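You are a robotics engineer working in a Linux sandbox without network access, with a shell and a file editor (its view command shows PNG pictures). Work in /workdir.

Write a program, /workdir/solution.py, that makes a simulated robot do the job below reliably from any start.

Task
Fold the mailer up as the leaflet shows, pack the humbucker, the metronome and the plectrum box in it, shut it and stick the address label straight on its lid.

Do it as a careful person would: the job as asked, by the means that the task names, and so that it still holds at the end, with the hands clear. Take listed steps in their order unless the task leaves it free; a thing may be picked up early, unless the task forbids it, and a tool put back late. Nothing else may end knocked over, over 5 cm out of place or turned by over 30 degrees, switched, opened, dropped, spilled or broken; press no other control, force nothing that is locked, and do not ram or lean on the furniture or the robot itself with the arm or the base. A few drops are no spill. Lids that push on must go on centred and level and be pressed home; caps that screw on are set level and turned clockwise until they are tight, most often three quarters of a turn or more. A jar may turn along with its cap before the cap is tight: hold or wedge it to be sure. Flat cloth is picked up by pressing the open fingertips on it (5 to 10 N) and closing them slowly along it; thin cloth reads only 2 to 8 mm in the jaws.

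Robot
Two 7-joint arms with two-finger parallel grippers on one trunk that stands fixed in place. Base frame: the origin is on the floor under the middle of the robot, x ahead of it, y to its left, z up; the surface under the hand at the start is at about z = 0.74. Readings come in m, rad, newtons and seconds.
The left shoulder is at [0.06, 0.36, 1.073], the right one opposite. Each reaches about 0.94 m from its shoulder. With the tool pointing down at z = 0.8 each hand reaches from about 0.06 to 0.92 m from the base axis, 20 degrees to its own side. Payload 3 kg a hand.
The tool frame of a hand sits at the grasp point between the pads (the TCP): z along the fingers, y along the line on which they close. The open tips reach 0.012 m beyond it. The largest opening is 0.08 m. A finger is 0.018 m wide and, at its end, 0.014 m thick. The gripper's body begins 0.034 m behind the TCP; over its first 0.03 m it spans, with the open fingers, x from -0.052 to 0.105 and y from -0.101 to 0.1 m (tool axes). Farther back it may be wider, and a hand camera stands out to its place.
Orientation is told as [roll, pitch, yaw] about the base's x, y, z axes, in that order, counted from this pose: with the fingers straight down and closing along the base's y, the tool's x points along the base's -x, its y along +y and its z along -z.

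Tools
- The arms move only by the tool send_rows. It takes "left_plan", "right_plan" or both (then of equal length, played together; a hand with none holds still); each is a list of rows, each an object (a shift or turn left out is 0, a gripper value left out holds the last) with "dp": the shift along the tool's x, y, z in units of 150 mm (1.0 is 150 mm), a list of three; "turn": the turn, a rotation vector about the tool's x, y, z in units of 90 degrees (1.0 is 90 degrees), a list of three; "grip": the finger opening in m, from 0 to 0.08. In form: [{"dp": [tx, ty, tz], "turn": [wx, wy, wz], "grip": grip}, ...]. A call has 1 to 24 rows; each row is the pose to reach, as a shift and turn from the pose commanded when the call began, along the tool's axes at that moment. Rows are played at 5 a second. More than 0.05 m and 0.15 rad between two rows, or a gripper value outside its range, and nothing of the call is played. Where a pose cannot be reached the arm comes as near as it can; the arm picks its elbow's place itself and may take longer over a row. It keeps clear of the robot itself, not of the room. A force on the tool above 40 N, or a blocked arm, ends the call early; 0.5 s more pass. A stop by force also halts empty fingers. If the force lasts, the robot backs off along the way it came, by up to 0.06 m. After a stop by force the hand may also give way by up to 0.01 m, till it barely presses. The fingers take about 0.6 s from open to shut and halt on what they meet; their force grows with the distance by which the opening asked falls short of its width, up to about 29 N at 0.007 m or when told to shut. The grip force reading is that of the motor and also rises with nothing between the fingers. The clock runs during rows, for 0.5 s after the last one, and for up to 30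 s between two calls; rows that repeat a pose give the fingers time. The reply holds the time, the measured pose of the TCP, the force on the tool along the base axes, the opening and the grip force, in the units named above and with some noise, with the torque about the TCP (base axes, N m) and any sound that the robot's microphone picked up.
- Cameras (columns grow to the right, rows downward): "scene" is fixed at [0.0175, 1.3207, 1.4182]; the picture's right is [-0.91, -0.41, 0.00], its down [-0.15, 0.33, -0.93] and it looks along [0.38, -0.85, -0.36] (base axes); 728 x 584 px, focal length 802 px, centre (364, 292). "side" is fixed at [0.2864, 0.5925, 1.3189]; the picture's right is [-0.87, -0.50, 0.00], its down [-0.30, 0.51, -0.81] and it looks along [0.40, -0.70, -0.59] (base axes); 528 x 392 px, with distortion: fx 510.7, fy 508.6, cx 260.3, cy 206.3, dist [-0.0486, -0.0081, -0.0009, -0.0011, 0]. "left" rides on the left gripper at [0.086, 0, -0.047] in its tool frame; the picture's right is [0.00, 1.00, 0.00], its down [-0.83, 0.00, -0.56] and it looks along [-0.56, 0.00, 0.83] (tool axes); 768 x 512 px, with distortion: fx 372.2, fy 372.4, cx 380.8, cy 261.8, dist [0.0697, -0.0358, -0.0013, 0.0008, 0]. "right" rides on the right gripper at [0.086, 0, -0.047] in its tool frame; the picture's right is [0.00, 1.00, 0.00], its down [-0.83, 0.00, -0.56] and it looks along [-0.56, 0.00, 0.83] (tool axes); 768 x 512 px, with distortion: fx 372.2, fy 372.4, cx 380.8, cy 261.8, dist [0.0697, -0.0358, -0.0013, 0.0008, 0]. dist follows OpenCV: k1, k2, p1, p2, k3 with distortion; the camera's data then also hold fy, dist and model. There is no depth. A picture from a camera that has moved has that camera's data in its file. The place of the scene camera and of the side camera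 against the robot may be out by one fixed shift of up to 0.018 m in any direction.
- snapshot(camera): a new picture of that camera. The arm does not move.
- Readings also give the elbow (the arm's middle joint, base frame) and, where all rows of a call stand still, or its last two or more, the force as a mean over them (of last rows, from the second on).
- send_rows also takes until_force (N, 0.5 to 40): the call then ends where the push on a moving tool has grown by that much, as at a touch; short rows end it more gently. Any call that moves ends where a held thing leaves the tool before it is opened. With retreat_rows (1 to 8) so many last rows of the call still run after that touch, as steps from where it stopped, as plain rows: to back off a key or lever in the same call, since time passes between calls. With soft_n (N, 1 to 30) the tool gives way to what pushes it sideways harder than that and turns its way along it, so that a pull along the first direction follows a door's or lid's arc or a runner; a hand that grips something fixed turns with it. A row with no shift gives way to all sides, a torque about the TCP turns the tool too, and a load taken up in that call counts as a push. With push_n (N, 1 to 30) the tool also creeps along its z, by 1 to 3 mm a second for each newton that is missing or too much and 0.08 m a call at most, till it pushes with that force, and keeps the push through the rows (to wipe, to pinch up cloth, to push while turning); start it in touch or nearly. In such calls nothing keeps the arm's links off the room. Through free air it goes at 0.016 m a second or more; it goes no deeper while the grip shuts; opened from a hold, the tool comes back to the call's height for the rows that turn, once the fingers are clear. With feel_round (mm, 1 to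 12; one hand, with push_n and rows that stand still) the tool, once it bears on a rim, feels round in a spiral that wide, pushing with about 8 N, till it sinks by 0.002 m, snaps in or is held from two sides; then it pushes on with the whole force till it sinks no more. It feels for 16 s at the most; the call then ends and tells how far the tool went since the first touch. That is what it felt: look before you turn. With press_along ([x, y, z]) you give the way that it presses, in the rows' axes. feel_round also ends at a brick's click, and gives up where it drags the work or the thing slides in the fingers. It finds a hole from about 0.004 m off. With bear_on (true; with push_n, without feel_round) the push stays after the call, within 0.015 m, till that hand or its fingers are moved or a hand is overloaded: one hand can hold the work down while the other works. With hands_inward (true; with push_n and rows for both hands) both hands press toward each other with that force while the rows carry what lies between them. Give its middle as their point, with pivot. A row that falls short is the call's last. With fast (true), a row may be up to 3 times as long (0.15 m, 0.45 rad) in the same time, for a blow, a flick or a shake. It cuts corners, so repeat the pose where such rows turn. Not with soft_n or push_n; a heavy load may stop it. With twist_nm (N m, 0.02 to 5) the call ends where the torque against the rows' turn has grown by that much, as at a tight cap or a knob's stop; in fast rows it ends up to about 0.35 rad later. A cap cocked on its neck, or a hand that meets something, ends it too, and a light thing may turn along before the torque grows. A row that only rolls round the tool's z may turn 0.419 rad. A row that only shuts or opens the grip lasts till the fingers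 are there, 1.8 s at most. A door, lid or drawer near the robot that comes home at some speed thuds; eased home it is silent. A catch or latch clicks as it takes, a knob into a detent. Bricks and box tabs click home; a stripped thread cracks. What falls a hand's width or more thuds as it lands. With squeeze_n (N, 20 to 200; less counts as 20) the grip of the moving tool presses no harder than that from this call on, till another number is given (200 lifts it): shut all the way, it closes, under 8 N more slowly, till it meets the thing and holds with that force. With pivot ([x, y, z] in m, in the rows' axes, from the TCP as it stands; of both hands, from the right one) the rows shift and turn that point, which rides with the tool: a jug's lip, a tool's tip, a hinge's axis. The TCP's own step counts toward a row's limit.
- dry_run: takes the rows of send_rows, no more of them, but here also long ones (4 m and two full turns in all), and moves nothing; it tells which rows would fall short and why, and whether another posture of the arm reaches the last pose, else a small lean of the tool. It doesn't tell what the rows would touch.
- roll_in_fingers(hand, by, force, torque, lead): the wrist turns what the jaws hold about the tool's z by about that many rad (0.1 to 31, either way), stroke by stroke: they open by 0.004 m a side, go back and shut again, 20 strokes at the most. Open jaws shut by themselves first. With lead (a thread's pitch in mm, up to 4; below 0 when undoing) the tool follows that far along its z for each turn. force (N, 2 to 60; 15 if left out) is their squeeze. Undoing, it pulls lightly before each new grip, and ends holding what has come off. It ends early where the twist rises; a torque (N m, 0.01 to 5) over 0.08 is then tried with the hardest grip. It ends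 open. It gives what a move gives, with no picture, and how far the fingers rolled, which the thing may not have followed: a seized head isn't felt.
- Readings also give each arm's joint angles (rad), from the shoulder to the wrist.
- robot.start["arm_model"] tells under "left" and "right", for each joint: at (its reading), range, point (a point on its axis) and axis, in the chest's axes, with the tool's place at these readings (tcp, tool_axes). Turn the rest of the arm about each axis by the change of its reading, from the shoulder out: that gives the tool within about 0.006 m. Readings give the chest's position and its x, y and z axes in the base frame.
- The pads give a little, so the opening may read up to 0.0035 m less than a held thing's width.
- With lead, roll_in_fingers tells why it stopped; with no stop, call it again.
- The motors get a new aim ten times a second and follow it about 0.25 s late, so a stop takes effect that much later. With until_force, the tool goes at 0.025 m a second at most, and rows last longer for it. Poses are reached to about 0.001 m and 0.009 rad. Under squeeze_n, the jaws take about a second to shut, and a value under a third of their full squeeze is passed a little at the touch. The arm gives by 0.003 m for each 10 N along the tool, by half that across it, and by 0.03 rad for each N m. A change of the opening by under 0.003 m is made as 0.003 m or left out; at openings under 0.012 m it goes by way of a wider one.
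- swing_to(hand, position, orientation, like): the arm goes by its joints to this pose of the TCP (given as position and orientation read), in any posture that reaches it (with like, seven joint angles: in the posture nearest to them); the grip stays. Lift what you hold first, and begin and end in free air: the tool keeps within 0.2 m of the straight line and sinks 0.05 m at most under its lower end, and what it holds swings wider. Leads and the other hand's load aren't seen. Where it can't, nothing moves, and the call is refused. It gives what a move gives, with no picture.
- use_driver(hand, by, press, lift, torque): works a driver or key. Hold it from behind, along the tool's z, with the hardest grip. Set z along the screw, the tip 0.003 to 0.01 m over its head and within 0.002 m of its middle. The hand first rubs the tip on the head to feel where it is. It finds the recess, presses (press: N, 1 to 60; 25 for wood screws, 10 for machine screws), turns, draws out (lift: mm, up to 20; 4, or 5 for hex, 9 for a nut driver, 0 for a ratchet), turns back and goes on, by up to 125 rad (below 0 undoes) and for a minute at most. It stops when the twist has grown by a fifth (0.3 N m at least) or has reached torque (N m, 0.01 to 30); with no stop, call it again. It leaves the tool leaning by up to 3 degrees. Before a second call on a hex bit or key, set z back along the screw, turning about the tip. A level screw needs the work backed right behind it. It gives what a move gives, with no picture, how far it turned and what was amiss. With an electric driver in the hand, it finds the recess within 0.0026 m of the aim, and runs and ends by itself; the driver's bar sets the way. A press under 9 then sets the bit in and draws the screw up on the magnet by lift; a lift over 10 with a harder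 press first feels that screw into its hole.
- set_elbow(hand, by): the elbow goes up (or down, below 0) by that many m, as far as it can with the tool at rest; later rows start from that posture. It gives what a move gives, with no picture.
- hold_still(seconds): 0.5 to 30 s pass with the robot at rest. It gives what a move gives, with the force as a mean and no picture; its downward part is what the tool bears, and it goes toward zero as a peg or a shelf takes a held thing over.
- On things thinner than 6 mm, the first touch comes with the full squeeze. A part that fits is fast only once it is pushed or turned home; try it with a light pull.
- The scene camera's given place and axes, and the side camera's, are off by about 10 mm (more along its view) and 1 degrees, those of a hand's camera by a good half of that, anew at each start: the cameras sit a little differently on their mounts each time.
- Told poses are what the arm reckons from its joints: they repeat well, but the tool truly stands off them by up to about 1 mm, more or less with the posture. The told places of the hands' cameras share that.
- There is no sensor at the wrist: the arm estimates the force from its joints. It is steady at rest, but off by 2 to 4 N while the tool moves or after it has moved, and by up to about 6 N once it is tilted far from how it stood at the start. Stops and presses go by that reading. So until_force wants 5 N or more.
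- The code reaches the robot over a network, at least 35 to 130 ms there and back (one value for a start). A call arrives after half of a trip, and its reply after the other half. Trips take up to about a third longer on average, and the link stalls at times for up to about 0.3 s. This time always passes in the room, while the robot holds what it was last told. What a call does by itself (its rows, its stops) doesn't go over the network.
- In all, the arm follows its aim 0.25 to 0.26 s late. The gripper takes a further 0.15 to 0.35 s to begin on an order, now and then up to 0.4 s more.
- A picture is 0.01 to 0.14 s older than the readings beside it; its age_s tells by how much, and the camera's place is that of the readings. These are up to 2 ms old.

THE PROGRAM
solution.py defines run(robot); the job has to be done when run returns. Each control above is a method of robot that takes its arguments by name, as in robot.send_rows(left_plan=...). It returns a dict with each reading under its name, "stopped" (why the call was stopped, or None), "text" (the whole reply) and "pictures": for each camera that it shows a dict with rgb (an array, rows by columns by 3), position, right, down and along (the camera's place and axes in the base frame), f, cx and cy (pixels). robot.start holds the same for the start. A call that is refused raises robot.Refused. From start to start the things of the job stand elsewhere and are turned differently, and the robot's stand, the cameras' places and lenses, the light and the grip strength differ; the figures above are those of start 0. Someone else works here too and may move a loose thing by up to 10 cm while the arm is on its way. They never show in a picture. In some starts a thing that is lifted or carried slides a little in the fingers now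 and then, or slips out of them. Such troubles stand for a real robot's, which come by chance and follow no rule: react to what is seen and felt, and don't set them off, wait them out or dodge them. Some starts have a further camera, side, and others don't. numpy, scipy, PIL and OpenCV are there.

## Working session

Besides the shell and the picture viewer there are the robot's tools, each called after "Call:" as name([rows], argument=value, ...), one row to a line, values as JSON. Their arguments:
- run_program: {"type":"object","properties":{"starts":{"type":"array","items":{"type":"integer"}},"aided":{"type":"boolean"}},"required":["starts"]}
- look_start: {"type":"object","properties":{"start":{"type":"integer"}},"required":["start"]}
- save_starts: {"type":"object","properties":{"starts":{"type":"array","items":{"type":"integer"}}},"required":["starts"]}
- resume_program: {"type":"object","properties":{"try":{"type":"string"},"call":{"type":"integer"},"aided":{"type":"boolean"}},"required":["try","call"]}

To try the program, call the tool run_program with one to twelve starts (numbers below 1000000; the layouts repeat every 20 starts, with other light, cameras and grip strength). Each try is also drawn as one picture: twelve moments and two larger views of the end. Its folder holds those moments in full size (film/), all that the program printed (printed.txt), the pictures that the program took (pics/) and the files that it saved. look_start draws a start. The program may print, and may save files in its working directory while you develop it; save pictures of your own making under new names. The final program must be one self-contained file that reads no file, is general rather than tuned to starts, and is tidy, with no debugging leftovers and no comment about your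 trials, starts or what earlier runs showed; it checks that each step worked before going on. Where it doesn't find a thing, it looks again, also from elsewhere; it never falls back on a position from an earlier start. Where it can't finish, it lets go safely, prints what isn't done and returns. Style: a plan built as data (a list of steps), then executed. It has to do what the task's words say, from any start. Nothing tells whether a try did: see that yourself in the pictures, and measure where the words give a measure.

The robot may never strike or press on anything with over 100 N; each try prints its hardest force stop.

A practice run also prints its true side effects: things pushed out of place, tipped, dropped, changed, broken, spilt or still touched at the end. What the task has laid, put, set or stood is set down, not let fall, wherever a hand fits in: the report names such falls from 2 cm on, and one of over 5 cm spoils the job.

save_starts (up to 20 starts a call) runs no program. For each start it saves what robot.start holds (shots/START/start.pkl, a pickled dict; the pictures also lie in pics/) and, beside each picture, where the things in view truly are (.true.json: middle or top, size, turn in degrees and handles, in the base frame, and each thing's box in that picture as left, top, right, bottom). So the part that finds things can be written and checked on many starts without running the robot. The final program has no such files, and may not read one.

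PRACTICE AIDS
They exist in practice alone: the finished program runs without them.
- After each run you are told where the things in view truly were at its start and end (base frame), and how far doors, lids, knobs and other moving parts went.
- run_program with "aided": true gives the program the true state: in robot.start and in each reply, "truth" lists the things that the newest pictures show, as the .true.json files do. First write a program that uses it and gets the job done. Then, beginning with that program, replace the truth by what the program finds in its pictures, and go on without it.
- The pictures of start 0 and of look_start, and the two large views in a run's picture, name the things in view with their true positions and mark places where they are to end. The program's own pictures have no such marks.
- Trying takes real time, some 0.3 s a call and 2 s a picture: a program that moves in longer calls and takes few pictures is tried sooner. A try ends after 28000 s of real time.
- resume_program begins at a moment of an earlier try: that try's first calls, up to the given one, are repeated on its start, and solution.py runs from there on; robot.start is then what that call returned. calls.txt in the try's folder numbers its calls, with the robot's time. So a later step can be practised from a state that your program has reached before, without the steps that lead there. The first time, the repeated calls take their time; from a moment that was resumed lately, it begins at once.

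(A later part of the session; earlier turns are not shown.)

```bash
cd /workdir; cat src/h_pack.py src/j_plan.py src/x_dev.py
```

```text
# ---------------------------------------------------------------- packing

def in_box(box, u, v, z, grip=None):
    return box.at((u, v, z), -90, grip=grip)


def spread(arms, box):
    """Push the items on both sides outward, to make room for the fingers between them."""
    arms.go("left", in_box(box, 0, -30, 130, 0), in_box(box, 0, -30, 90), in_box(box, 0, -3, 40), in_box(box, 0, -3, 13))
    arms.go("left", *[in_box(box, 0, -3, 13, grip) for grip in (12, 22, 30, 35, 39, 39, 33)])
    arms.go("left", in_box(box, 0, -3, 40), in_box(box, 0, -30, 90))


def gather(arms, box):
    """Draw the items on both sides inward with the fingertips on their tops, out of the way of the lid's wings."""
    arms.go("left", in_box(box, 0, -5, 32, 80), in_box(box, 0, -5, 25))
    arms.go("left", *[in_box(box, 0, -5, 18.5)] * 3, step=2)
    arms.go("left", *[in_box(box, 0, -5, 18.5, grip) for grip in (*range(76, 47, -4), 48, 48)])
    arms.go("left", in_box(box, 0, -5, 32))


def pack(job, name, u):
    """Carry an item low to the mailer, lift it over the side wall and set it down at u."""
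    keep_in_place(job)
    arms, box = job.arms, job.box()
    arms.travel("left", in_box(box, -200, -30, 200))
    if not u:
        spread(arms, box)
    arms.go("left", in_box(box, -260, -30, 200), step=45)
    pick(job, name, 8.5)
    way = low_way(job, job.items[name], vec(*box.point(-240, -21.5, 0)[:2], box.yaw + 90), 8.5)
    way += [in_box(box, -170, -30, 36), in_box(box, -150, -30, 79), in_box(box, u, -30, 79), in_box(box, u, -5, 72)]
    carry(job, name, way[1:])
    arms.go("left", in_box(box, u, -5, 12.2), step=5, until_force=8)
    if box.local(arms.aim["left"].p)[2] > TIP + 22:
        arms.go("left", *way[::-1])
        put_down(job, name, way[0])
        raise Trouble(f"the {name} does not go in")
    arms.grip("left", arms.opening("left") + 6)
    arms.go("left", in_box(box, u, -5, 32))
    if not u:
        gather(arms, box)
    arms.go("left", in_box(box, u, -30, 79))
    job.items[name] = vec(*box.point(u, 3.5, 0)[:2], box.yaw + 90)
    if lies_at(job.views_from({"left": in_box(box, 0, -50, 170, 80)}), name, job.items[name]):
        job.packed.add(name)


# ---------------------------------------------------------------- wings, tuck flap and lid

LID_BACK = -4                   # pressed down through a lid that leans back, the box cannot rock backwards


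def with_lid(box, pose, lid):
    """A pose at the upright lid, turned along with it as it shuts by that angle."""
    return swivel(pose, box.point(0, 51.5, TOP - 1.3), box.axes[:, 0], lid)


def on_tuck_flap(end, lid, grip=None, back=0, down=0):
    return with_lid(end, end.at((4, 51.5, 172 - down), 180, 28, 180, grip=grip, back=back), lid)


def behind_wing(end, angle, gap=0, out=33, height=57):
    stance = (-68, 62, -24)
    normal = vec(*unit(90 - angle), 0)
    x, y, z = end.at((0, 0, 0), *stance).R.T @ end.axes @ (normal * (end.side, 1, 1))
    finger = 9 * abs(x) + 14 * abs(y) + max(18 * z, 0)
    point = vec(*((87, 51.5) + out * unit(-angle)), TOP - HINGE + height)
    return with_lid(end, end.at(point + normal * (HINGE + gap + finger), *stance, grip=0), LID_BACK)


def fold_wing(job, side):
    """One hand holds the lid by its tuck flap and presses the box down; the other folds the wing."""
    arms, end, lid = job.arms, job.box(side), job.angles["lid"]
    low = on_tuck_flap(end, LID_BACK, down=7)
    arms.go(end.hand, station(end), step=45)
    arms.swing(end.other, on_tuck_flap(end, lid, 50, 80), "lean out")
    arms.go(end.other, on_tuck_flap(end, lid))
    arms.pinch(end.other, "the tuck flap")
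    arms.go(end.other, on_tuck_flap(end, 3, down=1), step=8)
    arms.go(end.other, *[on_tuck_flap(end, 3, down=7)] * 2, low, step=2)
    arms.go(end.other, *[low] * 4, push_n=20, bear_on=True, press_along=(-low.R[2]).tolist())
    arms.swing(end.hand, end.at((190, 70, 170), -68, 62, -24, grip=0), "lean out")
    arms.go(end.hand, behind_wing(end, 0, 12, 45, 90), behind_wing(end, 0, 12),
            *[behind_wing(end, a) for a in np.linspace(7, 167, 17)])
    arms.wait(6)
    arms.go(end.hand, *[behind_wing(end, a) for a in (148, 132, 116, 98, 80)], behind_wing(end, 80, 20),
            behind_wing(end, 80, 50, height=120))
    arms.swing(end.hand, station(end))
    arms.go(end.other, *[on_tuck_flap(end, LID_BACK, 30, down=-9)] * 3)
    arms.sync(end.other)
    arms.go(end.other, on_tuck_flap(end, 2, 40, 10, -12), on_tuck_flap(end, 2, 40, 80))
    arms.swing(end.other, station(end.seen_from(-side)))
    job.angles.update({end.hand + " lid wing": 94, "lid": 2})


def on_lid(lid, length, out=0):
    """The point (v, z) that far along the lid and off its middle plane, the lid shut by that angle."""
    return (51.5, TOP - 1.3) + length * unit(90 + lid) + out * unit(lid)


def on_tuck(lid, tuck, length, out=0):
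    return on_lid(lid, 99.7) + length * unit(90 + lid + tuck) + out * unit(lid + tuck)


def fork(box, point, lean, grip, finger=0, u=0):
    """Closing across the lid. Finger 1 aims the pad of the rear finger, -1 that of the front one."""
    return box.at((u, *point), 0, lean, -90, y=-finger * grip / 2, grip=grip)


def ridge(box, lid, tuck, on_flap, on_top, gap):
    """One fingertip on the tuck flap and the other on the lid."""
    front, rear = on_tuck(lid, tuck, on_flap, HINGE), on_lid(lid, on_top, HINGE + gap)
    return fork(box, front, bearing(rear - front), np.linalg.norm(rear - front), -1)


@contextmanager
def held_down(job):
    """Meanwhile the left hand presses the box down by its left wall."""
    arms, box = job.arms, job.box()

    def on_wall(z):
        return box.at((-95.5 - 0.7 * max(z - 4, 0), 0, TOP + z), 0, 76, 180, x=-9, grip=68)

    arms.go("left", box.at((-260, 0, 230), 0), step=45)
    arms.swing("left", box.at((-230, 0, 200), 0, 76, 180, grip=68), "lean out")
    bear(arms, "left", on_wall, 22, 50)
    yield arms, box
    unbear(arms, "left", on_wall, 60)
    arms.go("left", box.at((-230, 0, 200), 0, 76, 180))
    arms.swing("left", station(job.box(-1)))


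def crease_tuck_flap(job):
    """Pinch the flap and turn it forward, as far as the hand can lean."""
    def pinching(lid, tuck, down):
        return fork(box, on_tuck(lid, tuck, 2) - (0, down), lid + tuck, 0)

    lid, tuck = job.angles["lid"], job.angles.get("tuck flap", 0)
    with held_down(job) as (arms, box):
        arms.go("right", fork(box, (0, 260), 0, 50, u=190),
                *[fork(box, on_tuck(lid, tuck, up), lid + tuck, 50) for up in (86, 4)], step=45)
        arms.pinch("right", "the tuck flap")
        arms.go("right", *[pinching(min(a / 2, 9), a, 2.5) for a in np.linspace(tuck, 51, 8)])
        arms.wait(2)
        arms.go("right", pinching(6, 38, 1), pinching(2.5, 26, 1))
        arms.go("right", *[fork(box, on_tuck(2, 28, 4), 30, 30)] * 3, fork(box, on_tuck(2, 28, 62), 30, 30),
                fork(box, (0, 250), 0, 30))
    job.angles.update({"lid": 3, "tuck flap": 26})


def fold_tuck_flap(job):
    """Press the creased flap's edge down with the shut fingertips."""
    def on_edge(lid, tuck, up):
        return fork(box, on_tuck(lid, tuck, 46) + (0, HINGE + up + 14 * max(0, math.tan(math.radians(tuck - 90)))), 0, 0)

    lid, tuck = job.angles["lid"], job.angles["tuck flap"]
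    with held_down(job) as (arms, box):
        arms.go("right", fork(box, (0, 250), 0, 0, u=190), on_edge(lid, tuck, 45), on_edge(lid, tuck, 10))
        arms.go("right", on_edge(lid, tuck, -4), step=4)
        arms.go("right", *[on_edge(*angles, -4) for angles in np.linspace((lid, tuck), (1, 50), 7)[1:]])
        arms.go("right", *[on_edge(1, a, np.interp(a, (50, 90), (-4, -1))) for a in np.linspace(50, 100, 7)[1:]])
        arms.go("right", on_edge(1, 80, 0), on_edge(1, 60, 0), on_edge(1, 50, 10), fork(box, (20, 240), 0, 0))
    job.angles.update({"lid": 2, "tuck flap": 50})


# Tucking in: the angles of lid and flap, the fingertips' places on flap and lid, and the rear one's gap.
TUCKING = [(52, 56, 29, 86, 0), (52, 80, 29, 76, 3), (53, 100, 29, 68, 4), (55, 118, 29, 64, 4),
           (60, 118, 29, 64, 4), (66, 117, 29, 64, 4), (70, 115, 28, 66, 3), (73, 110, 25, 68, 0),
           (77, 100, 20, 70, 0), (80, 85, 15, 72, 0)]


def shut_lid(job):
    """Push the lid half shut, squeeze the flap under it, lead that in behind the front wall and press the lid home."""
    with held_down(job) as (arms, box):
        arms.go("right", fork(box, (66, 230), 0, 80, 1, u=150), fork(box, (66, 220), 0, 80, 1), fork(box, (66, 146), 0, 80, 1))
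        if arms.go("right", *[fork(box, on_lid(a, 88, HINGE), -a / 2, 80, 1) for a in np.linspace(0, 52, 7)], until_force=14):
            raise Trouble("a wing of the lid is caught on the side wall")
        arms.go("right", *[fork(box, on_lid(52, 88, HINGE), -26, 42, 1)] * 3)
        for row in TUCKING:
            arms.go("right", ridge(box, *row), step=6)
        for lid, length, lean in ((82, 73, 6), (88, 76, 0), (91, 80, 0)):
            arms.go("right", fork(box, on_lid(lid, length, HINGE), lean, 60, 1), step=5)
        arms.wait(5)
        arms.go("right", fork(box, (-28, 70), 0, 60, 1), fork(box, (-28, 130), 0, 60, 1), fork(box, (0, 210), 0, 60), step=10)
    job.angles.update({"back wall": 90, "lid": 90, "tuck flap": 90, "left lid wing": 90, "right lid wing": 90})

# ---------------------------------------------------------------- the plan

# What the step is for, how it is done, the creases that it changes, and how to tell that it worked.
Step = namedtuple("Step", "aim action arguments creases done")


def stands(crease, angle):
    return lambda job: job.angles.get(crease, 0) >= angle


PLAN = [
    Step("find the things", survey, (), None, lambda job: bool(job.sites)),
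    Step("make room", make_room, (), None, room_is_made),
    Step("lay out the blank", lay_out_blank, (), None, blank_is_laid_out),
    Step("raise the back wall", raise_back_wall, (), ["back wall"], stands("back wall", 22)),
    Step("fold the front wall", fold_front_wall, (), ["floor", "front wall"], stands("front wall", 68)),
    Step("fold the back wall", fold_back_wall, (), ["back wall"], stands("back wall", 70)),
    Step("fold and lock the left end", fold_end, (-1,), side_wall("left"), lambda job: "left inner wall" in job.locked),
    Step("fold and lock the right end", fold_end, (1,), side_wall("right"), lambda job: "right inner wall" in job.locked),
    Step("pack the metronome", pack, ("metronome", -41), ["lid"], lambda job: "metronome" in job.packed),
    Step("pack the plectrum box", pack, ("plectrum box", 41), ["lid"], lambda job: "plectrum box" in job.packed),
    Step("pack the humbucker", pack, ("humbucker", 0), ["lid"], lambda job: "humbucker" in job.packed),
    Step("fold the lid's left wing", fold_wing, (-1,), ["lid", "left lid wing"], stands("left lid wing", 70)),
    Step("fold the lid's right wing", fold_wing, (1,), ["lid", "right lid wing"], stands("right lid wing", 70)),
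    Step("crease the tuck flap", crease_tuck_flap, (), ["lid", "tuck flap"], stands("tuck flap", 16)),
    Step("fold the tuck flap", fold_tuck_flap, (), ["lid", "tuck flap"], stands("tuck flap", 38)),
    Step("shut the lid", shut_lid, (), ["lid", "tuck flap"], stands("lid", 84)),
    Step("lay the label on the lid", stick_label, (), None, lambda job: find_label_on_lid(job) is not None),
    Step("press the label on straight", press_label, (), None, lambda job: job.labelled),
]


def carry_out(job, step):
    """Try a step up to three times. Tells whether it worked."""
    for _ in range(3):
        try:
            step.action(job, *step.arguments)
        except Trouble as trouble:
            print(f"Trouble while trying to {step.aim}: {trouble}")
            job.back_off()
        if step.creases is not None:
            job.look(*step.creases)
        if step.done(job):
            return True
    return False


def run(robot):
    job, steps = Job(robot), list(PLAN)
    try:
        while steps and carry_out(job, steps[0]):
            del steps[0]
    except Trouble as trouble:
        print("Giving up:", trouble)
    print("Not done: " + ", ".join(step.aim for step in steps) if steps else "The mailer is packed, shut and labelled.")

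# ================= development hooks
import pickle, time, os, traceback
np.set_printoptions(precision=1, suppress=True, linewidth=200)
CANDIDATES = [("063_start1", 10), ("063_start5", 5)]   # (folder, step)
RESUME = None
LAST = 99
TRUTH = {}; CALLS = [0]; LOG = []
_call = Arms.call
def call(self, control, **a):
    CALLS[0] += 1
    reply = _call(self, control, **a)
    for t in reply.get("truth") or []: TRUTH[t["name"]] = t
    note = reply["stopped"] or ""
    if "click" in reply["text"] or "thud" in reply["text"]: note += " " + re.search(r"heard.*", reply["text"]).group(0)
    if "out of reach" in reply["text"]: note += " " + " / ".join(l for l in reply["text"].split("\n") if "reach" in l)[:400]
    who = "/".join(f.name for f in traceback.extract_stack()[:-1] if f.name not in ("_run_module_as_main", "_run_code", "both", "go", "run", "carry_out", "<module>", "<lambda>"))[-60:]
    if note and "as much as" not in note: print(f"   [{CALLS[0]}] {who}: {note}")
    r = self.reading
    with open("trace.txt", "a") as f:
        f.write(f"{CALLS[0]} {control} {who} t={r['time']} " + " ".join(f"{h[0].upper()} p{vec(*r[h+'_position'])*1000} F{vec(*r[h+'_ft_force'])} w{r[h+'_gripper_width']*1000:.1f} q{np.round(r[h+'_joint angles'],2).tolist()}" for h in HANDS) + f" {note}\n")
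    return reply
Arms.call = call
def tp(name):
    t = TRUTH.get(name); return None if t is None else vec(t["centre"][0]*1000, t["centre"][1]*1000, t.get("yaw", 0))
short = lambda k: "".join(w[0] for w in k.split())
def report(job):
    if job.place is None: return
    m = tp("mailer"); s = f"   mailer {job.place}" + (f" err {job.place - m}" if m is not None else "")
    s += " " + " ".join(f"{short(k)}{v:.0f}/{TRUTH.get('mailer ' + k, {}).get('now', float('nan')):.0f}" for k, v in job.angles.items())
    print(s + " | " + " ".join(f"{short(k[7:])}/{t['now']:.0f}" for k, t in TRUTH.items() if k[:7] == "mailer " and k[7:] not in job.angles and t.get("now", 0) > 3))
def report_items(job):
    print("   " + " ".join(f"{k[:4]} {p} true {tp(k)}" for k, p in [*job.items.items(), ("address label", job.label)]))
_label_in_hand = label_in_hand
def label_in_hand(job, spot):
    try: out = _label_in_hand(job, spot); print("   label in hand", out, "meant", vec(spot.x, spot.y, spot.yaw)); return out
    finally: print("   true label", {k: v for k, v in TRUTH.get("address label", {}).items() if k in ("centre", "yaw", "tilt", "foot_top_z")})
_find_label_on_lid = find_label_on_lid
def find_label_on_lid(job):
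    out = _find_label_on_lid(job); print("   label on lid", out, {k: v for k, v in TRUTH.get("address label", {}).items() if k in ("centre", "yaw", "tilt", "foot_top_z")}); return out
_fit_mailer = fit_mailer
def fit_mailer(*a):
    out = _fit_mailer(*a); print(f"   share {out[2]:.2f}") if out[2] < .86 else 0; return out
_carry_out = carry_out
def carry_out(job, step):
    i = next(i for i, s in enumerate(PLAN) if s is step)
    if RESUME and i < RESUME[1] or i > LAST: return i <= LAST
    if RESUME and i == RESUME[1]:
        state, CALLS[0] = pickle.load(open(f"/workdir/runs/{RESUME[0]}/state{i}.pkl", "rb"))
        for k, v in state.items():
            if k == "cameras": v = {h: Camera.__new__(Camera) for h in v}; [v[h].__dict__.update(state[k][h]) for h in v]
            if k in ("room", "bulky") and v is not None: v = Room(v)
            setattr(job, k, v)
        CALLS[0] += 1
        if RESUME == ("063_start1", 10): job.packed.discard("humbucker"); job.items["humbucker"] = vec(589.8, 349.7, 15.7)
    state = {k: v for k, v in job.__dict__.items() if k != "arms"}
    state.update(cameras={h: c.__dict__ for h, c in job.cameras.items()}, room=job.room and job.room.blocked, bulky=job.bulky and job.bulky.blocked)
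    pickle.dump((state, CALLS[0]), open(f"state{i}.pkl", "wb"))
    print(f"== {i} {step.aim} (call {CALLS[0]}, t {job.arms.reading['time']:.0f})")
    try:
        return _carry_out(job, step)
    finally:
        report(job)
        if step.action in (survey, make_room, pack, stick_label, press_label): report_items(job)
        if step.action is survey: print("   edge", job.edge, job.sites, [c.error for c in job.cameras.values()])
_run = run
def run(robot):
    global RESUME
    if robot.start["time"] > 1:
        def off(c):
            n = pickle.load(open(f"/workdir/runs/{c[0]}/state{c[1]}.pkl", "rb"))[1]
            line = next(l for l in open(f"/workdir/runs/{c[0]}/trace.txt") if l.startswith(f"{n} "))
            return abs(float(re.search(r"t=([\d.]+)", line).group(1)) - robot.start["time"])
        RESUME = min(CANDIDATES, key=off); print("resuming", RESUME, off(RESUME))
        model = pickle.load(open("/workdir/shots/1/start.pkl", "rb"))["arm_model"]
        fresh = robot.hold_still(seconds=0.5); robot.start.update(fresh, arm_model=model)
    try: _run(robot)
    except Exception: print(traceback.format_exc())
    print(" " * 3000)
```

```bash
cd /workdir; cat src/c_model.py src/d_eyes.py src/i_label.py
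```

```text
# ---------------------------------------------------------------- the things of the job

CARD = 2.8                      # thickness of the card
HINGE = CARD / 2                # height of the creases in the flat blank
TOP = 55.6                      # height of the folded box
# For each item: its size, the colour that tells it, how far that colour spreads round its
# middle, and the block that shows against the table (the humbucker's sides mirror the table).
Item = namedtuple("Item", "length width height colour mark shown")
ITEMS = {
    "humbucker": Item(84, 38, 20, "silver", (36, 8), (68.5, 37, 17, 18)),
    "metronome": Item(64, 40, 18, "green", (8, 8), (62.5, 39, 0, 16)),
    "plectrum box": Item(50, 38, 18, "red", (42, 30), (50, 38, 0, 17)),
}
LABEL = (80, 60)
FEEDER_TOP = 76.0


def oblong(u0, u1, v0, v1):
    return [(u0, v0), (u1, v0), (u1, v1), (u0, v1)]


def prism(outline, z0, z1):
    return np.array([(u, v, z) for z in (z0, z1) for u, v in outline], float)


def mailer_panels():
    """For each panel of the blank: its parent, a point on its crease, the crease's axis, its corners."""
    tuck = [(82, 204.1)] + [tuple((60, 228.3) + 22 * unit(a)) for a in range(0, 91, 15)]
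    ear = [(95, 55), (138, 55), (142.2, 59), (142.2, 86.9), (117.5, 101.3), (95, 102.6)]
    wing = [(87, 106), (97, 110), (107, 116.5), (117.5, 128), (124.5, 139), (130, 150), (130, 182.2), (87, 197.5)]
    panels = {
        "floor": (None, (0, 51.5), (-1, 0), oblong(-98.3, 98.3, -51.5, 51.5)),
        "front wall": ("floor", (0, -51.5), (-1, 0), oblong(-95, 95, -104.5, -51.5)),
        "back wall": ("floor", (0, 51.5), (1, 0), oblong(-95, 95, 51.5, 104.4)),
        "lid": ("back wall", (0, 104.4), (1, 0), oblong(-87, 87, 104.4, 204.1)),
        "tuck flap": ("lid", (0, 204.1), (1, 0), tuck + [(-u, v) for u, v in tuck]),
    }
    for side, hand in zip((-1, 1), HANDS):
        for name, parent, crease, outline in (
                ("front ear", "front wall", 95, [(u, -v) for u, v in ear]),
                ("back ear", "back wall", 95, ear),
                ("lid wing", "lid", 87, wing),
                ("outer wall", "floor", 98.3, oblong(98.3, 151.1, -52.8, 52.8)),
                ("wall top", hand + " outer wall", 151.1, oblong(151.1, 158, -48.7, 48.7)),
                ("inner wall", hand + " wall top", 158, [(158, -48.7), (209, -45.4), (209, 45.4), (158, 48.7)])):
            panels[f"{hand} {name}"] = (parent, (side * crease, 0), (0, -side), [(side * u, v) for u, v in outline])
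    return {name: (parent, vec(*point, HINGE), vec(*axis, 0), prism(outline, 0, CARD))
            for name, (parent, point, axis, outline) in panels.items()}


PANELS = mailer_panels()
SPRINGY = ("floor", "front wall", "back wall", "lid", "tuck flap", "left lid wing", "right lid wing")


def folded(angles):
    """The mailer's panels as solids in its own frame, with its creases at these angles."""
    moves, solids = {None: (np.eye(3), np.zeros(3))}, []
    for name, (parent, point, axis, corners) in PANELS.items():
        R, shift = moves[parent]
        Q = turn(axis, angles.get(name, 0))
        R, shift = moves[name] = R @ Q, shift + R @ (point - Q @ point)
        solids.append(corners @ R.T + shift)
    return solids


def block(length, width, z0, z1):
    return prism(oblong(-length / 2, length / 2, -width / 2, width / 2), z0, z1)


def morph(mask, operation, size):
    return cv2.morphologyEx(np.uint8(mask), operation, np.ones((size, size), np.uint8)) > 0


def fringe(solids, margin, z=0, count=40):
    """Points at height z round the solids' footprint, that far outside it (inside, below 0)."""
    canvas = np.zeros((800, 800), np.uint8)
    for solid in solids:
        cv2.fillConvexPoly(canvas, cv2.convexHull(np.int32(solid[:, :2] + 400.5)), 1)
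    canvas = np.uint8(morph(canvas, cv2.MORPH_CLOSE, 7))
    disc = cv2.getStructuringElement(cv2.MORPH_ELLIPSE, (2 * abs(margin) + 1,) * 2)
    canvas = (cv2.dilate if margin > 0 else cv2.erode)(canvas, disc)
    line = max(cv2.findContours(canvas, cv2.RETR_EXTERNAL, cv2.CHAIN_APPROX_NONE)[0], key=len)[:, 0] - 400
    return np.insert(line[np.linspace(0, len(line), count, endpoint=False).astype(int)] * 1.0, 2, z, 1)


def placed(points, x, y, yaw):
    return points @ spin(yaw).T + (x, y, TABLE_Z)


def mailer_at(place, angles):
    return [placed(solid, *place) for solid in folded(angles)]


FEEDER = prism(oblong(-62, 62, -8, 112), 0, FEEDER_TOP)           # in the frame of the label that it holds out
HAND = fringe([block(64, 202, 0, 0), prism(oblong(-52, 105, -20, 20), 0, 0)], 1, count=60)   # seen from above


# ---------------------------------------------------------------- seeing

MOUNT_SLACK = (8, 8, 12, 1, 1, 1)     # how far a camera's place and turn may be off


def warmth(rgb):
    """The picture's red against blue, red against green, and brightness."""
    red, green, blue = cv2.split(cv2.GaussianBlur(rgb.astype(np.float32), (0, 0), 0.8) + 8)
    return np.log(red / blue), np.log(red / green), (red + green + blue) / 3


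class Camera:
    """What is known of a hand's camera: the table's colour in it, and how its mount is off."""

    def __init__(self, picture):
        hue, flush, level = warmth(picture["rgb"])
        table = (level > 45) & (hue < np.quantile(hue[level > 45], 0.25))
        self.hue, self.flush = np.median(hue[table]), np.median(flush[table])
        self.error = np.zeros(len(MOUNT_SLACK))


class View:
    """A picture, with its pixels sorted by colour."""

    def __init__(self, camera, picture, opening):
        self.camera, self.picture = camera, picture
        self.place = vec(*picture["position"]) * 1000
        self.axes = np.array([picture[axis] for axis in ("right", "down", "along")], float).T
        self.rgb = cv2.GaussianBlur(picture["rgb"].astype(np.float32), (0, 0), 0.8)
        hue, flush, level = warmth(picture["rgb"])
        hue, flush = hue - camera.hue, flush - camera.flush
        level = level / np.median(level[(hue < 0.2) & (level > 45)].tolist() or 100)
        table, red = (hue < 0.2) & (level > 0.36) & (level < 1.55), flush > 0.75
        card = (hue > 0.7) & ~red
        grey = ~(table | card | red)
        green = np.uint8(grey & (level > 0.7) & (flush - 0.55 * hue < -0.05))
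        green = cv2.dilate(cv2.erode(green, np.ones((3, 3), np.uint8)), np.ones((17, 17), np.uint8)) > 0
        white = grey & (level > 1.3)
        mailer = card | morph(card, cv2.MORPH_DILATE, 13) & morph(table, cv2.MORPH_DILATE, 13) & ~table & (level < 0.7)
        colours = {"table": table, "card": card, "mailer": mailer, "not mailer": ~mailer, "ground": table | card, "thing": grey | red,
                   "red": red, "green": green, "not green": ~green, "silver": grey & (level > 0.8) & ~green,
                   "dark": grey & (level < 0.9), "white": white, "not white": ~white}
        clear = self.without_fingers(opening)
        self.colours = {name: (mask & clear).astype(np.float32) for name, mask in colours.items()}
        self.colours["seen"] = clear.astype(np.float32)

    def without_fingers(self, opening):
        mask = np.ones(self.rgb.shape[:2], np.uint8)
        lens = vec(86, 0, -47)
        axes = np.array([(0, 1, 0), (-0.83, 0, -0.56), (-0.56, 0, 0.83)])
        for side in (-1, 1):
            finger = [(x, side * (opening / 2 + y), z) for x in (-11, 12)
                      for y, z in ((-2, 13), (15, 13), (-2, -8), (8, -25), (27, -25))]
            pixels = self.project(self.place + (finger - lens) @ axes.T @ self.axes.T)
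            cv2.fillConvexPoly(mask, cv2.convexHull(pixels.astype(np.int32)), 0)
        return mask > 0

    def project(self, points):
        error, picture = self.camera.error, self.picture
        q = (points - self.place - self.axes @ error[:3]) @ (self.axes @ turn(error[3:]))
        depth = np.maximum(q[..., 2], 1)
        x, y = q[..., 0] / depth, q[..., 1] / depth
        k1, k2, p1, p2, k3 = picture.get("dist", (0,) * 5)
        r2 = np.minimum(x * x + y * y, 1.8)
        gain = 1 + r2 * (k1 + r2 * (k2 + r2 * k3))
        x, y = (x * gain + 2 * p1 * x * y + p2 * (r2 + 2 * x * x) * (r2 < 1.8),
                y * gain + 2 * p2 * x * y + p1 * (r2 + 2 * y * y) * (r2 < 1.8))
        pixels = np.stack([picture["f"] * x + picture["cx"], picture.get("fy", picture["f"]) * y + picture["cy"]], -1)
        return np.clip(pixels, -9000, 9000)

    def read(self, colour, points):
        """How much of that colour each of the points shows."""
        return sample(self.colours[colour], self.project(points))

    def cover(self, solids):
        """How much more card than background the solids cover."""
        mask = np.zeros(self.rgb.shape[:2], np.uint8)
        for solid in solids:
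            cv2.fillConvexPoly(mask, cv2.convexHull(np.int32(self.project(solid))), 1)
        card, table, seen = (cv2.mean(self.colours[name], mask)[0] for name in ("card", "table", "seen"))
        return cv2.countNonZero(mask) * (1.5 * card - 0.5 * table - 0.5 * seen)

    def outline(self, solids):
        """Points on the solids' silhouette, each as two corners, a share between them and a normal."""
        corners = self.project(np.vstack(solids)).astype(np.float32)
        ahead = (np.vstack(solids) - self.place) @ self.axes[:, 2] > 40
        covered, rows, first = np.zeros(self.rgb.shape[:2], np.uint8), [], 0
        for solid in solids:
            own = np.arange(first, first + len(solid))
            first += len(solid)
            if not ahead[own].all():
                continue
            hull = own[cv2.convexHull(corners[own], returnPoints=False)[:, 0]]
            cv2.fillConvexPoly(covered, np.int32(corners[hull] * 16), 1, shift=4)
            for a, b in zip(hull, np.roll(hull, -1)):
                dx, dy = corners[b] - corners[a]
                length = math.hypot(dx, dy)
                count = min(int(length / 5), 60)
                rows += [(a, b, (i + 0.5) / count, dy / length, -dx / length) for i in range(count)]
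        rows = np.array(rows).reshape(-1, 5)
        pixels = self.project(along(np.vstack(solids), rows))
        free = sample(covered, pixels[:, None] + rows[:, None, 3:] * [[2], [4]]).max(1, initial=0) == 0
        return rows[free & (sample(self.colours["seen"], pixels) > 0.5)]

    def edges(self, solids, inside, outside, reach):
        """The silhouette's points that have an edge between the two colours near, and those edges."""
        rows = self.outline(solids)
        start = self.project(along(np.vstack(solids), rows))
        offsets = np.arange(-reach - 3, reach + 4)
        line = start[:, None] + rows[:, None, 3:] * offsets[:, None]
        gate = sample(self.colours[inside], line)[:, :-6] * sample(self.colours[outside], line)[:, 6:] > 0.5
        shade = sample(self.rgb, line)
        slope = np.abs(shade[:, 2:] - shade[:, :-2]).sum(-1)
        best = (gate * slope[:, 2:-2] * (1 - 0.5 * np.abs(offsets[3:-3]) / reach)).argmax(1)
        near = best[:, None] + np.arange(1, 4)
        weights = np.take_along_axis(slope, near, 1) ** 2 + 1e-6
        shift = (offsets[1:-1][near] * weights).sum(1) / weights.sum(1)
        found = gate.any(1)
        return rows[found], (start + rows[:, 3:] * shift[:, None])[found]


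def sample(image, pixels):
    if not pixels.size:
        return np.zeros(pixels.shape[:-1] + image.shape[2:])
    grid = pixels.reshape(len(pixels), -1, 2).astype(np.float32)
    return cv2.remap(image, grid, None, cv2.INTER_LINEAR).reshape(pixels.shape[:-1] + image.shape[2:])


def along(corners, rows):
    a, b = corners[rows[:, 0].astype(int)], corners[rows[:, 1].astype(int)]
    return a + (b - a) * rows[:, 2:3]


def scores(views, probes, places):
    """For each place (x, y, yaw) of a thing, how well the probes show their colours.

    A probe is a colour and the points, in the thing's own frame, that should have it.
    """
    score = np.ones(len(places))
    for yaw in np.unique(places[:, 2]):
        chosen = places[:, 2] == yaw
        for colour, points in probes:
            points = placed(points, 0, 0, yaw) + places[chosen, None] * (1, 1, 0)
            pixels = [view.project(points) for view in views]
            hits, seen = (sum(sample(view.colours[name], p) for view, p in zip(views, pixels))
                          for name in (colour, "seen"))
            score[chosen] *= ((hits + 0.003) / (seen + 0.01)).mean(1)
    return score


def grid(centre, reach, step):
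    axes = [c + s * np.arange(-int(r / s), int(r / s) + 1) for c, r, s in zip(centre, reach, step)]
    return np.stack(np.meshgrid(*axes), -1).reshape(-1, 3).astype(float)


def locate(views, probes, centre, reach, step):
    """The best place within reach of centre, and its score: search coarsely, then round the best few."""
    places, step = grid(centre, reach, step), vec(*step)
    for count in (20, 3):
        best = places[np.argsort(-scores(views, probes, places))[:count]]
        step = step / 2.5
        places = np.vstack([grid(place, step * 1.5, step) for place in best])
    score = scores(views, probes, places)
    return places[score.argmax()], score.max()


def fit(views, shape, guess, slack, inside, outside="table", reaches=(9, 6, 4, 3, 3)):
    """Adjust the values that shape turns into solids until their silhouette lies on the pictures' edges.

    Gives the values and the share of the silhouette that lies on an edge.
    """
    values = guess = vec(*guess)
    for reach in reaches:
        solids = shape(values)
        matches = [view.edges(solids, inside, outside, reach) for view in views]

        def gaps(values):
            corners = np.vstack(shape(values))
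            return np.concatenate([((view.project(along(corners, rows)) - edges) * rows[:, 3:]).sum(1)
                                   for view, (rows, edges) in zip(views, matches)])

        def misfit(values):
            gap = gaps(values)
            return np.append(0.3 * gap / (1 + (3 * gap / reach) ** 2) ** 0.375, (values - guess) / slack)

        values = least_squares(misfit, values, x_scale=slack, max_nfev=12).x
    solids = shape(values)
    return values, np.sum(np.abs(gaps(values)) < 2) / max(sum(len(view.outline(solids)) for view in views), 1)


def find_mailer(views, centre, reach, angles):
    solids = folded(angles)
    faces = np.vstack([solid.mean(0) + 0.7 * (solid[::3] - solid.mean(0)) for solid in solids])
    probes = [("card", fringe(solids, -10) if not angles else faces), ("not mailer", fringe(solids, 10))]
    return locate(views, probes, centre, reach, (18, 18, 9))[0]


def find_angles(views, place, angles, names):
    """The crease angles, with those named chosen anew from their whole range."""
    angles, tried = dict(angles), np.arange(0, 101, 4.0)
    for name in names:
        cover = [sum(view.cover(mailer_at(place, {**angles, name: a})) for view in views) for a in tried]
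        angles[name] = tried[np.argmax(cover - 4 * np.abs(tried - angles.get(name, 0)))]
    return angles


def fit_mailer(views, place, angles, names):
    """The mailer's place and the named crease angles near those given, and how well they fit."""
    values, share = fit(views, lambda values: mailer_at(values[:3], {**angles, **dict(zip(names, values[3:]))}),
                        (*place, *map(angles.get, names)), (8, 8, 3) + (4,) * len(names), "mailer", "not mailer",
                        (16, 10, 6, 4, 3))
    return values[:3], {**angles, **dict(zip(names, values[3:]))}, share


def calibrate(views, cameras, place):
    """Find how the cameras are off from their pictures of the flat blank. Gives its place and the fit."""
    def shape(values):
        for camera, error in zip(cameras, values[3:].reshape(2, -1)):
            camera.error = error
        return mailer_at(values[:3], {})

    values, share = fit(views, shape, (*place, *np.zeros(12)), (20, 20, 10) + MOUNT_SLACK * 2, "card", "table",
                        (24, 16, 10, 6, 4, 3))
    return values[:3], share


def lies_at(views, name, place):
    """Whether something of the item's size lies close to that place."""
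    return locate(views, [("thing", fringe([block(*ITEMS[name].shown)], -8, 19, 16))], place, (10, 10, 0), (5, 5, 5))[1] > 0.5


def find_item(views, name, centre, reach):
    """The item's place if it shows within reach of centre, else None."""
    item = ITEMS[name]
    solid = block(*item.shown)
    probes = [("thing", fringe([solid], -4, 16, 16)), ("ground", fringe([solid], 14, 10, 16)),
              (item.colour, block(*item.mark, 17, 17)[:4])]
    if item.colour != "green":
        probes.append(("not green", fringe([solid], -12, 17, 12)))
    place, score = locate(views, probes, (*centre, 0), (*reach, 89), (10, 10, 20))
    place, share = max((fit(views, lambda place: [placed(solid, *place)], place + (0, 0, yaw), (15, 15, 25),
                            "thing", "ground") for yaw in (0, 90)), key=lambda result: result[1])
    return place if score > 0.5 and share > 0.55 else None


def find_label(views, centre, reach, z, behind=()):
    """The place of the label lying at height z if it shows within reach of centre, else None."""
    solid = block(*LABEL, z - 0.2, z)
    probes = [("white", fringe([solid], -4, z, 16)), ("not white", fringe([solid], 10, z, 16)), *behind]
    place, score = locate(views, probes, centre, reach, (10, 10, 15))
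    place, share = fit(views, lambda place: [placed(solid, *place)], place, (15, 15, 25), "white", "not white")
    return place if score > 0.45 and share > 0.55 else None


def find_edge(views):
    """How far ahead the table begins. Only cameras above the table see its edge without its side."""
    x, y = np.meshgrid(np.arange(150, 560, 0.5), np.arange(-420, 420, 10.0))
    points = np.stack([x, y, np.full_like(x, TABLE_Z)], -1)
    starts = []
    for view in views:
        table, other = view.read("table", points) > 0.5, view.read("seen", points) - view.read("ground", points) > 0.5
        for on, off in zip(table, other):
            i = np.argmax(np.convolve(on, np.ones(30))[29:] == 30)
            if i > 20 and off[i - 20:i - 4].all() and x[0, i] < view.place[0] - 20:
                starts.append(x[0, i])
    if len(starts) < 10:
        raise Trouble("the table's edge is not in sight")
    starts = vec(*starts)
    near = np.abs(starts[:, None] - starts) < 4
    return np.median(starts[near[near.sum(1).argmax()]])


# ---------------------------------------------------------------- the label

GRIPPED = -31                   # where along the label's free edge the fingers take it
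STICK_AT = (17, 0)              # where the leaflet shows the label on the lid


def on_label(label, bend, angle, grip=0, gap=0, back=0, pitch=None):
    """The lower pad under the label's free part, which rises at that angle from its bend (v, z).

    The hand also leans in sideways, which keeps the wrist away from the shoulder.
    """
    edge = (GRIPPED, *(bend + 20 * unit(180 - angle) - (gap, 0)))
    pose = label.at(edge, 0, 90 - (pitch or angle), -90, y=grip / 2, back=back - 12, grip=grip)
    return swivel(pose, label.point(*edge), pose.R[:, 1], 30)


def beside_feeder(feeder, height, grip):
    pose = on_label(feeder, (0, height), 90, grip)
    return pose._replace(p=vec(max(pose.p[0], 500), pose.p[1] + 60, pose.p[2]))


def sight_label(job):
    job.arms.swing("right", beside_feeder(Frame(*job.label), 170, 80), "lean in")
    for height, reach in ((170, 130), (270, 200)):
        job.arms.go("right", beside_feeder(Frame(*job.label), height, 80))
        job.arms.wait(0.5)
        place = find_feeder([job.view("right")], job.label, (reach, reach, 45))
        if place is not None:
            job.label = place
            return Frame(*place)
    raise Trouble("the label is not in sight")


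def peel_label(job):
    """Bend the label's free part up with one pad, pinch it, and roll the label off the feeder."""
    arms, feeder = job.arms, sight_label(job)

    def bent(angle, grip=80, gap=0, back=0):    # any steeper than 72, and the open upper finger would meet the feeder
        return on_label(feeder, (-10, FEEDER_TOP - 0.5), angle, grip, gap, back, max(angle, 72))

    arms.go("right", beside_feeder(feeder, 130, 80), bent(-20, 80, 5, 35), bent(-20, 80, 5))
    arms.go("right", *map(bent, np.linspace(0, 72, 10)), step=4)
    arms.go("right", *[bent(np.interp(grip, (0, 50), (90, 72)), grip) for grip in (*range(75, 10, -5), 0, 0, 0, 0)])
    rolled = [swivel(bent(90, 0), feeder.point(-13, 0, FEEDER_TOP), feeder.axes[:, 1], angle) for angle in range(2, 22, 2)]
    arms.go("right", *rolled, raised(rolled[-1], 8), step=2.5)
    arms.go("right", on_label(feeder, (15, FEEDER_TOP + 50), 90), step=5)
    arms.go("right", beside_feeder(feeder, 170, 0))


def label_in_hand(job, spot):
    """Where the label lies that the right hand holds with its far part flat on the lid."""
    job.arms.wait(0.5)
    solid = prism(oblong(-40, 40, -10, 30), TOP, TOP + 0.5)
    place, share = fit([job.view("right")], lambda place: [placed(solid, *place)], (spot.x, spot.y, spot.yaw),
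                       (10, 10, 15), "white", "not white", (45, 24, 12, 6, 4))
    if share < 0.3:
        raise Trouble("the label is not in the fingers")
    return place


def lay_label(job):
    """Lay the label's far part flat on the lid, press it on with the upper finger, and draw the lower one away."""
    arms, box = job.arms, job.box()
    target = spot = Frame(*box.point(*STICK_AT, 0)[:2], box.yaw)

    def laying(slope, pitch, grip=0):
        return on_label(spot, (30, TOP + 1) + 40 * unit(180 - slope), pitch, grip)

    arms.travel("left", job.box(-1).at((380, 0, 280), 0, grip=80))
    arms.go("right", raised(laying(45, 90), 90))
    for last in (False, False, True):
        way = [raised(laying(45, 45), 25), *[laying(slope, 90 - slope) for slope in range(45, -1, -5)]]
        arms.go("right", *way, step=6)
        x, y, yaw = label_in_hand(job, spot) - (spot.x, spot.y, spot.yaw)
        spot_wanted = Frame(*(target.origin - spin(-yaw) @ (x, y, 0))[:2], target.yaw - yaw)
        if last or abs(spot_wanted.yaw - spot.yaw) < 2.5 and np.linalg.norm(spot_wanted.origin - spot.origin) < 6:
            break
        arms.go("right", *way[::-1], step=6)
        spot = spot_wanted
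    arms.go("right", *[laying(0, 90, grip) for grip in (4, 8, 12, 16, 20, 20)])
    arms.go("right", *[laying(0, pitch, 20) for pitch in (92, 94, 96, 98, 100, 102, 104, 106, 106, 106)])
    pressed = arms.aim["right"]
    arms.go("right", *[Pose(pressed.p + pressed.R[:, 1] * (grip - 20) / 2, pressed.R, grip) for grip in range(24, 60, 4)])
    arms.go("right", raised(arms.aim["right"], 20), step=4)
    arms.go("right", raised(arms.aim["right"], 110))


def find_label_on_lid(job):
    views = job.views_from({"right": in_box(job.box(), 17, 20, 210, 80)})
    return find_label(views, job.place, (60, 30, 45), TOP)


def press_label(job):
    """Dab the whole label down with the shut fingertips, and see that it lies straight."""
    arms, place = job.arms, find_label_on_lid(job)
    if place is None:
        raise Trouble("the label is not on the lid")
    label = Frame(*place)
    arms.go("right", in_box(label, 0, 20, TOP + 60, 0))
    for v in (20, 0, -20):
        for u in (0, -26, 26):
            arms.go("right", in_box(label, u, v, TOP + 12), in_box(label, u, v, TOP + 2))
            arms.go("right", in_box(label, u, v, TOP - 5), step=2, until_force=9)
            arms.go("right", in_box(label, u, v, TOP + 12))
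    place = find_label_on_lid(job)
    job.labelled = place is not None and abs(wrap(place[2] - job.place[2], 180)) < 5
    arms.go("right", station(job.box()))


def stick_label(job):
    peel_label(job)
    lay_label(job)
```

```bash
cd /workdir; cat dev/click_exp.py src/x_click.py mk_exp.sh build.sh dev/ed.py; cat sim/t16.py; cat sim/whole.py; cat pq.sh tr.sh
```

```text
def on_ear(wall, r, lean=15):
    v, z = (51.5, HINGE) + r * unit(wall + 38)
    return end.at((97, v, z), -90, lean, -90, x=-9, grip=0)
arms.go(end.hand, on_ear(74, 100), on_ear(74, 60))
arms.go(end.hand, on_ear(74, 54), on_ear(76, 53), *[on_ear(a, 53) for a in (80, 84, 88, 92, 94)], step=3); tell("dragged")
arms.wait(5)
arms.go(end.hand, on_ear(94, 62), on_ear(88, 100), end.at((200, -20, 130), -90, 10, grip=0)); tell("left")
roll_side_wall(arms, end, True); tell("rolled")
arms.go(end.hand, astride(end, 63, 16), astride(end, 56, 13), step=3); tell("56")
for palm, grip in ((53, 12), (51, 12), (49, 12), (47, 12), (45, 12), (43, 12), (41, 12), (39, 12)):
    if arms.force("left")[2] > 33 or arms.clicks: break
    arms.go(end.hand, *[astride(end, palm, grip)] * 3, step=3); tell((palm, grip))

def run(robot):
    model = pickle.load(open("/workdir/shots/1/start.pkl", "rb"))["arm_model"]
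    fresh = robot.hold_still(seconds=0.5); robot.start.update(fresh, arm_model=model)
    job = Job(robot); arms = job.arms
    state, _ = pickle.load(open("/workdir/runs/067_start29/state6.pkl", "rb"))
    job.place = state["sites"]["left"]; end = job.box(-1)
    arms.aim = {"left": end.at((200, -20, 130), -90, 10), "right": on_front_wall(end, down=5)}
    def tell(what):
        arms.call("snapshot", camera="scene")
        print(what, "z%.1f" % (arms.pose("left").p[2] - 752 + 46), "F", arms.force("left"), "w%.1f" % arms.opening("left"), "R", arms.force("right"), "clicks", arms.clicks,
              " ".join(f"{short(k[7:])}{t['now']:.0f}" for k, t in TRUTH.items() if k[:7] == "mailer " and t.get("now", 0) > 3))
    try:
        exec(open("/workdir/dev/click_exp.py").read(), {**globals(), **locals()})
    except Exception: print(traceback.format_exc())
    print(" " * 3000)
#!/bin/bash
# mk_exp.sh harness body : inlines the body in the harness and builds
cd /workdir; python3 - "$1" "$2" <<'PY'
import sys, re, textwrap
h = open(sys.argv[1]).read(); b = open(sys.argv[2]).read()
h = re.sub(r'( *)exec\(open.*\n', lambda m: textwrap.indent(b, m.group(1)), h)
open('dev/_exp.py', 'w').write(h)
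PY
./build.sh src/x_dev.py dev/_exp.py
#!/bin/bash
# build.sh [dev files...] : concatenates the sources (and dev files) into solution.py
cd /workdir; cat src/[a-j]_*.py "$@" > solution.py; python3 -c "import ast;ast.parse(open('solution.py').read())"
def sub(f,a,b,n=1):
    p=f'/workdir/src/{f}.py'; s=open(p).read(); assert s.count(a)>=1,(f,a); open(p,'w').write(s.replace(a,b) if n==0 else s.replace(a,b,n))
def between(f,a,b,new):
    p=f'/workdir/src/{f}.py'; s=open(p).read(); i=s.index(a); j=s.index(b,i+1) if b else len(s); open(p,'w').write(s[:i]+new+s[j:])
"""wings, lid in the replica from a packed box"""
import sys; exec(open('/workdir/sim/whole.py').read().split("if __name__")[0])
n=int(sys.argv[1]); LAY[n]=dict(LAY[n],mailer=(max(510,EDGE[n]+70),60,-90),**{k:(max(510,EDGE[n]+70)+3,60+dy,0) for k,dy in zip(ITEMS,(0,58,-57))}); lsim.LIFT=.003
if len(sys.argv)>2: LID_BACK=float(sys.argv[2])
R=lsim.Robot; rest={k:90 for k in PANELS}; rest.update({'lid':7,'tuck flap':0,'left lid wing':0,'right lid wing':0,'floor':0})
class Closed(R):
    def __init__(s,*a,**k): R.__init__(s,*a,rest=rest,**k)
lsim.Robot=Closed; world(n); lsim.Robot=R
job=Job(r); job.place=vec(*LAY[n]['mailer']); job.label=vec(*LAY[n]['address label']); job.angles={k:v for k,v in rest.items() if v}; job.edge=EDGE[n]
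for side in(-1,1): job.arms.swing(job.box(side).hand,station(job.box(side)))
play(job,11,15)
"""whole job in the local replica with fake vision: whole.py layout [first step] [last step]"""
import sys,time,pickle,glob; sys.path.insert(0,'/workdir/sim'); import lsim,kin,mujoco
exec(''.join(open(f).read() for f in sorted(glob.glob('/workdir/src/[a-j]_*.py'))))
np.set_printoptions(precision=1,suppress=True,linewidth=200)
LAY=pickle.load(open('/workdir/sim/layouts.pkl','rb'))
EDGE=[450,450,350,300,400,250,350,300,400,350,350,250,350,350,450,250,300,450,250,250]
WALL=[.535,.525,.62,.545,.58,.64,.555,.585,.585,.52,.54,.545,.58,.54,.53,.535,.585,.595,.515,.555]
LEAF=[(910,150,910,-250),(870,150,850,-250),(850,100,830,-280),(740,240,720,-190),(870,110,870,-310),(710,120,730,-310),(810,270,750,-150),(690,160,730,-260),(870,120,790,-290),(820,130,800,-290),(820,110,820,-300),(710,60,700,-330),(780,160,760,-260),(800,180,800,-230),(850,280,950,-130),(720,120,640,-310),(750,160,780,-270),(850,50,940,-350),(720,260,720,-150),(680,270,700,-150)]
LEAD={2:345,5:345,16:345,4:400,7:400,8:400,11:400,12:350}
def obstacles(n):
    e=EDGE[n]; x0,y0,x1,y1=LEAF[n]; yaw=bearing((x1-x0,y1-y0)); ly=LEAD.get(n,450)
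    O={'leaflet':placed(np.array([(u,v,z) for u in(-210,210) for v,z in((0,0),(193,0),(96,265))],float),(x0+x1)/2,(y0+y1)/2,yaw),
       'leads':prism(oblong(e+40,e+260,ly,ly+12),740,752),'pedboard':prism(oblong(e+320,e+500,ly-15,ly+250),740,750),'pedals':prism(oblong(e+340,e+480,ly+5,ly+250),740,802),'wall':prism(oblong(0,1100,-WALL[n]*1000-50,-WALL[n]*1000),740,1600)}
    return O
import traceback
ODD={}
def watch(odd,arm):
    who=[f.name for f in traceback.extract_stack() if f.filename=='<string>' and f.name not in('both','go','call','grip','wait','carry_out','views_from')]; who=who[-1] if who[-1:]!=['swing'] and who else '/'.join(who[-2:])
    for k,v in odd.items(): k=who+' '+'+'.join(k); ODD[k]=max(ODD.get(k,0),float(v))
    for k,v in arm.items():
        if k!='apart' or v<.185: ODD[who+' '+k]=min(ODD.get(who+' '+k,9),v)
def world(n):
    global r,L,N,O
    N=n; L=LAY[n]; O=obstacles(n); lsim.EXTRA=''; A=''
    m=lambda k:(L[k][0]/1000,L[k][1]/1000,L[k][2])
    build0=getattr(lsim,'build0',lsim.build); lsim.build0=build0
    def build(*a):
        x=build0(*a)
        return x.replace('</asset>',''.join(lsim.mesh(k,v) for k,v in O.items())+'</asset>').replace('</worldbody>',''.join(f'<geom name="{k}" type="mesh" mesh="{k}"/>' for k in O)+'</worldbody>')
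    lsim.build=build
    r=lsim.Robot(m('mailer'),EDGE[n]/1000,{k:m(k) for k in ITEMS},m('feeder'),watch=watch); return r
rng=np.random.default_rng(0)
def true(name):
    t=next(t for t in r.truth() if t['name']==name); return vec(t['centre'][0]*1000,t['centre'][1]*1000,t['yaw'])
def true_angles(): return {t['name'][7:]:t['now'] for t in r.truth() if 'now' in t}
class FakeView:
    def read(s,colour,points):
        return np.ones(points.shape[:2]) if colour=='seen' else 1.0-Room.under(list(O.values()))
def fake_view(job,hand): job.cameras[hand]=None; return FakeView()
Job.view=fake_view
noise=lambda s:rng.normal(0,1,3)*(s,s,s/3)
find_mailer=lambda *a:true('mailer')
calibrate=lambda *a:(true('mailer')+noise(.6),.9)
fit_mailer=lambda v,p,angles,c:(true('mailer')+noise(.6),{k:true_angles().get(k,0) for k in angles},.9)
def find_item(v,name,centre,reach):
    p=true(name)+noise(1); return p if (np.abs(p[:2]-centre)<=vec(*reach)+8).all() else None
lies_at=lambda *a:True
find_feeder=lambda *a:vec(*L['address label'])
find_label=lambda v,centre,*a:vec(*centre)
label_in_hand=lambda job,spot:vec(spot.x,spot.y,spot.yaw)
find_edge=lambda v:EDGE[N]
def state():
    a=true_angles(); return f"t={r.d.time:.0f} {true('mailer')} "+' '.join(f"{''.join(w[0] for w in k.split())}{v:.0f}" for k,v in a.items() if v>3)+' | '+' '.join(str(true(k)) for k in ITEMS)
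SWEPT={}; NOW=[None]
def record():
    glide=lsim.Robot.glide
    def g(s,*a,**k):
        out=glide(s,*a,**k); p=true('mailer'); F=Frame(*p[:2],-90)
        for i,n in enumerate(s.gn):
            if ':' in n:
                v=s.hull(i)[0]*1000
                if v[:,2].min()<830: 
                    w=np.vstack([v]+[v*t+np.roll(v,k,0)*(1-t) for k in(1,2,4) for t in(.25,.5,.75)]); SWEPT.setdefault(NOW[0],[]).append(F.local(w[w[:,2]<830]))
        return out
    lsim.Robot.glide=g
def play(job,first,last):
    for i,step in list(enumerate(PLAN))[first:last+1]:
        NOW[0]=step.aim; print('==',i,step.aim,flush=True); ok=carry_out(job,step); print('   ',ok,state(),flush=True); odd=[f'{k} {v}' for k,v in ODD.items() if not(0<v<1 and '+' in k) and 'wall top+' not in k]; odd and print('    !!','; '.join(odd)); ODD.clear()
        if not ok: return False
    return True
if __name__=='__main__':
    world(int(sys.argv[1])); job=Job(r); record(); play(job,0,int(sys.argv[2]) if len(sys.argv)>2 else 99); print(job.sites); pickle.dump({k:np.vstack(v) for k,v in SWEPT.items()},open(f'/tmp/swept{N}.pkl','wb'))
#!/bin/bash
# compact print of a run's folders
for d in runs/$1*; do echo "--- $d"; grep -v '^ *$' $d/printed.txt | grep -v '^   share' | sed -E 's/; the commanded pose is now the measured one//; s/\(the readings are from after the stop\)//; s/the force on the tool passed its limit at //; s/ (lfe|lbe|rfe|rbe|low|lwt|liw|row|rwt|riw)90\/(8[5-9]|9[0-5])//g' | cut -c1-${2:-170}; done
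#!/bin/bash
# tr.sh run from to [q]: trace lines
sed -n "$2,$3p" runs/$1/trace.txt | grep -v 'snapshot' | sed 's/  */ /g; s/\[ /[/g; s/send_rows //; s/ (the readings.*//; s/stopped in/STOP/' | if [ -z "$4" ]; then sed 's/ q\[[^]]*\]//g'; else cat; fi | cut -c1-260
```

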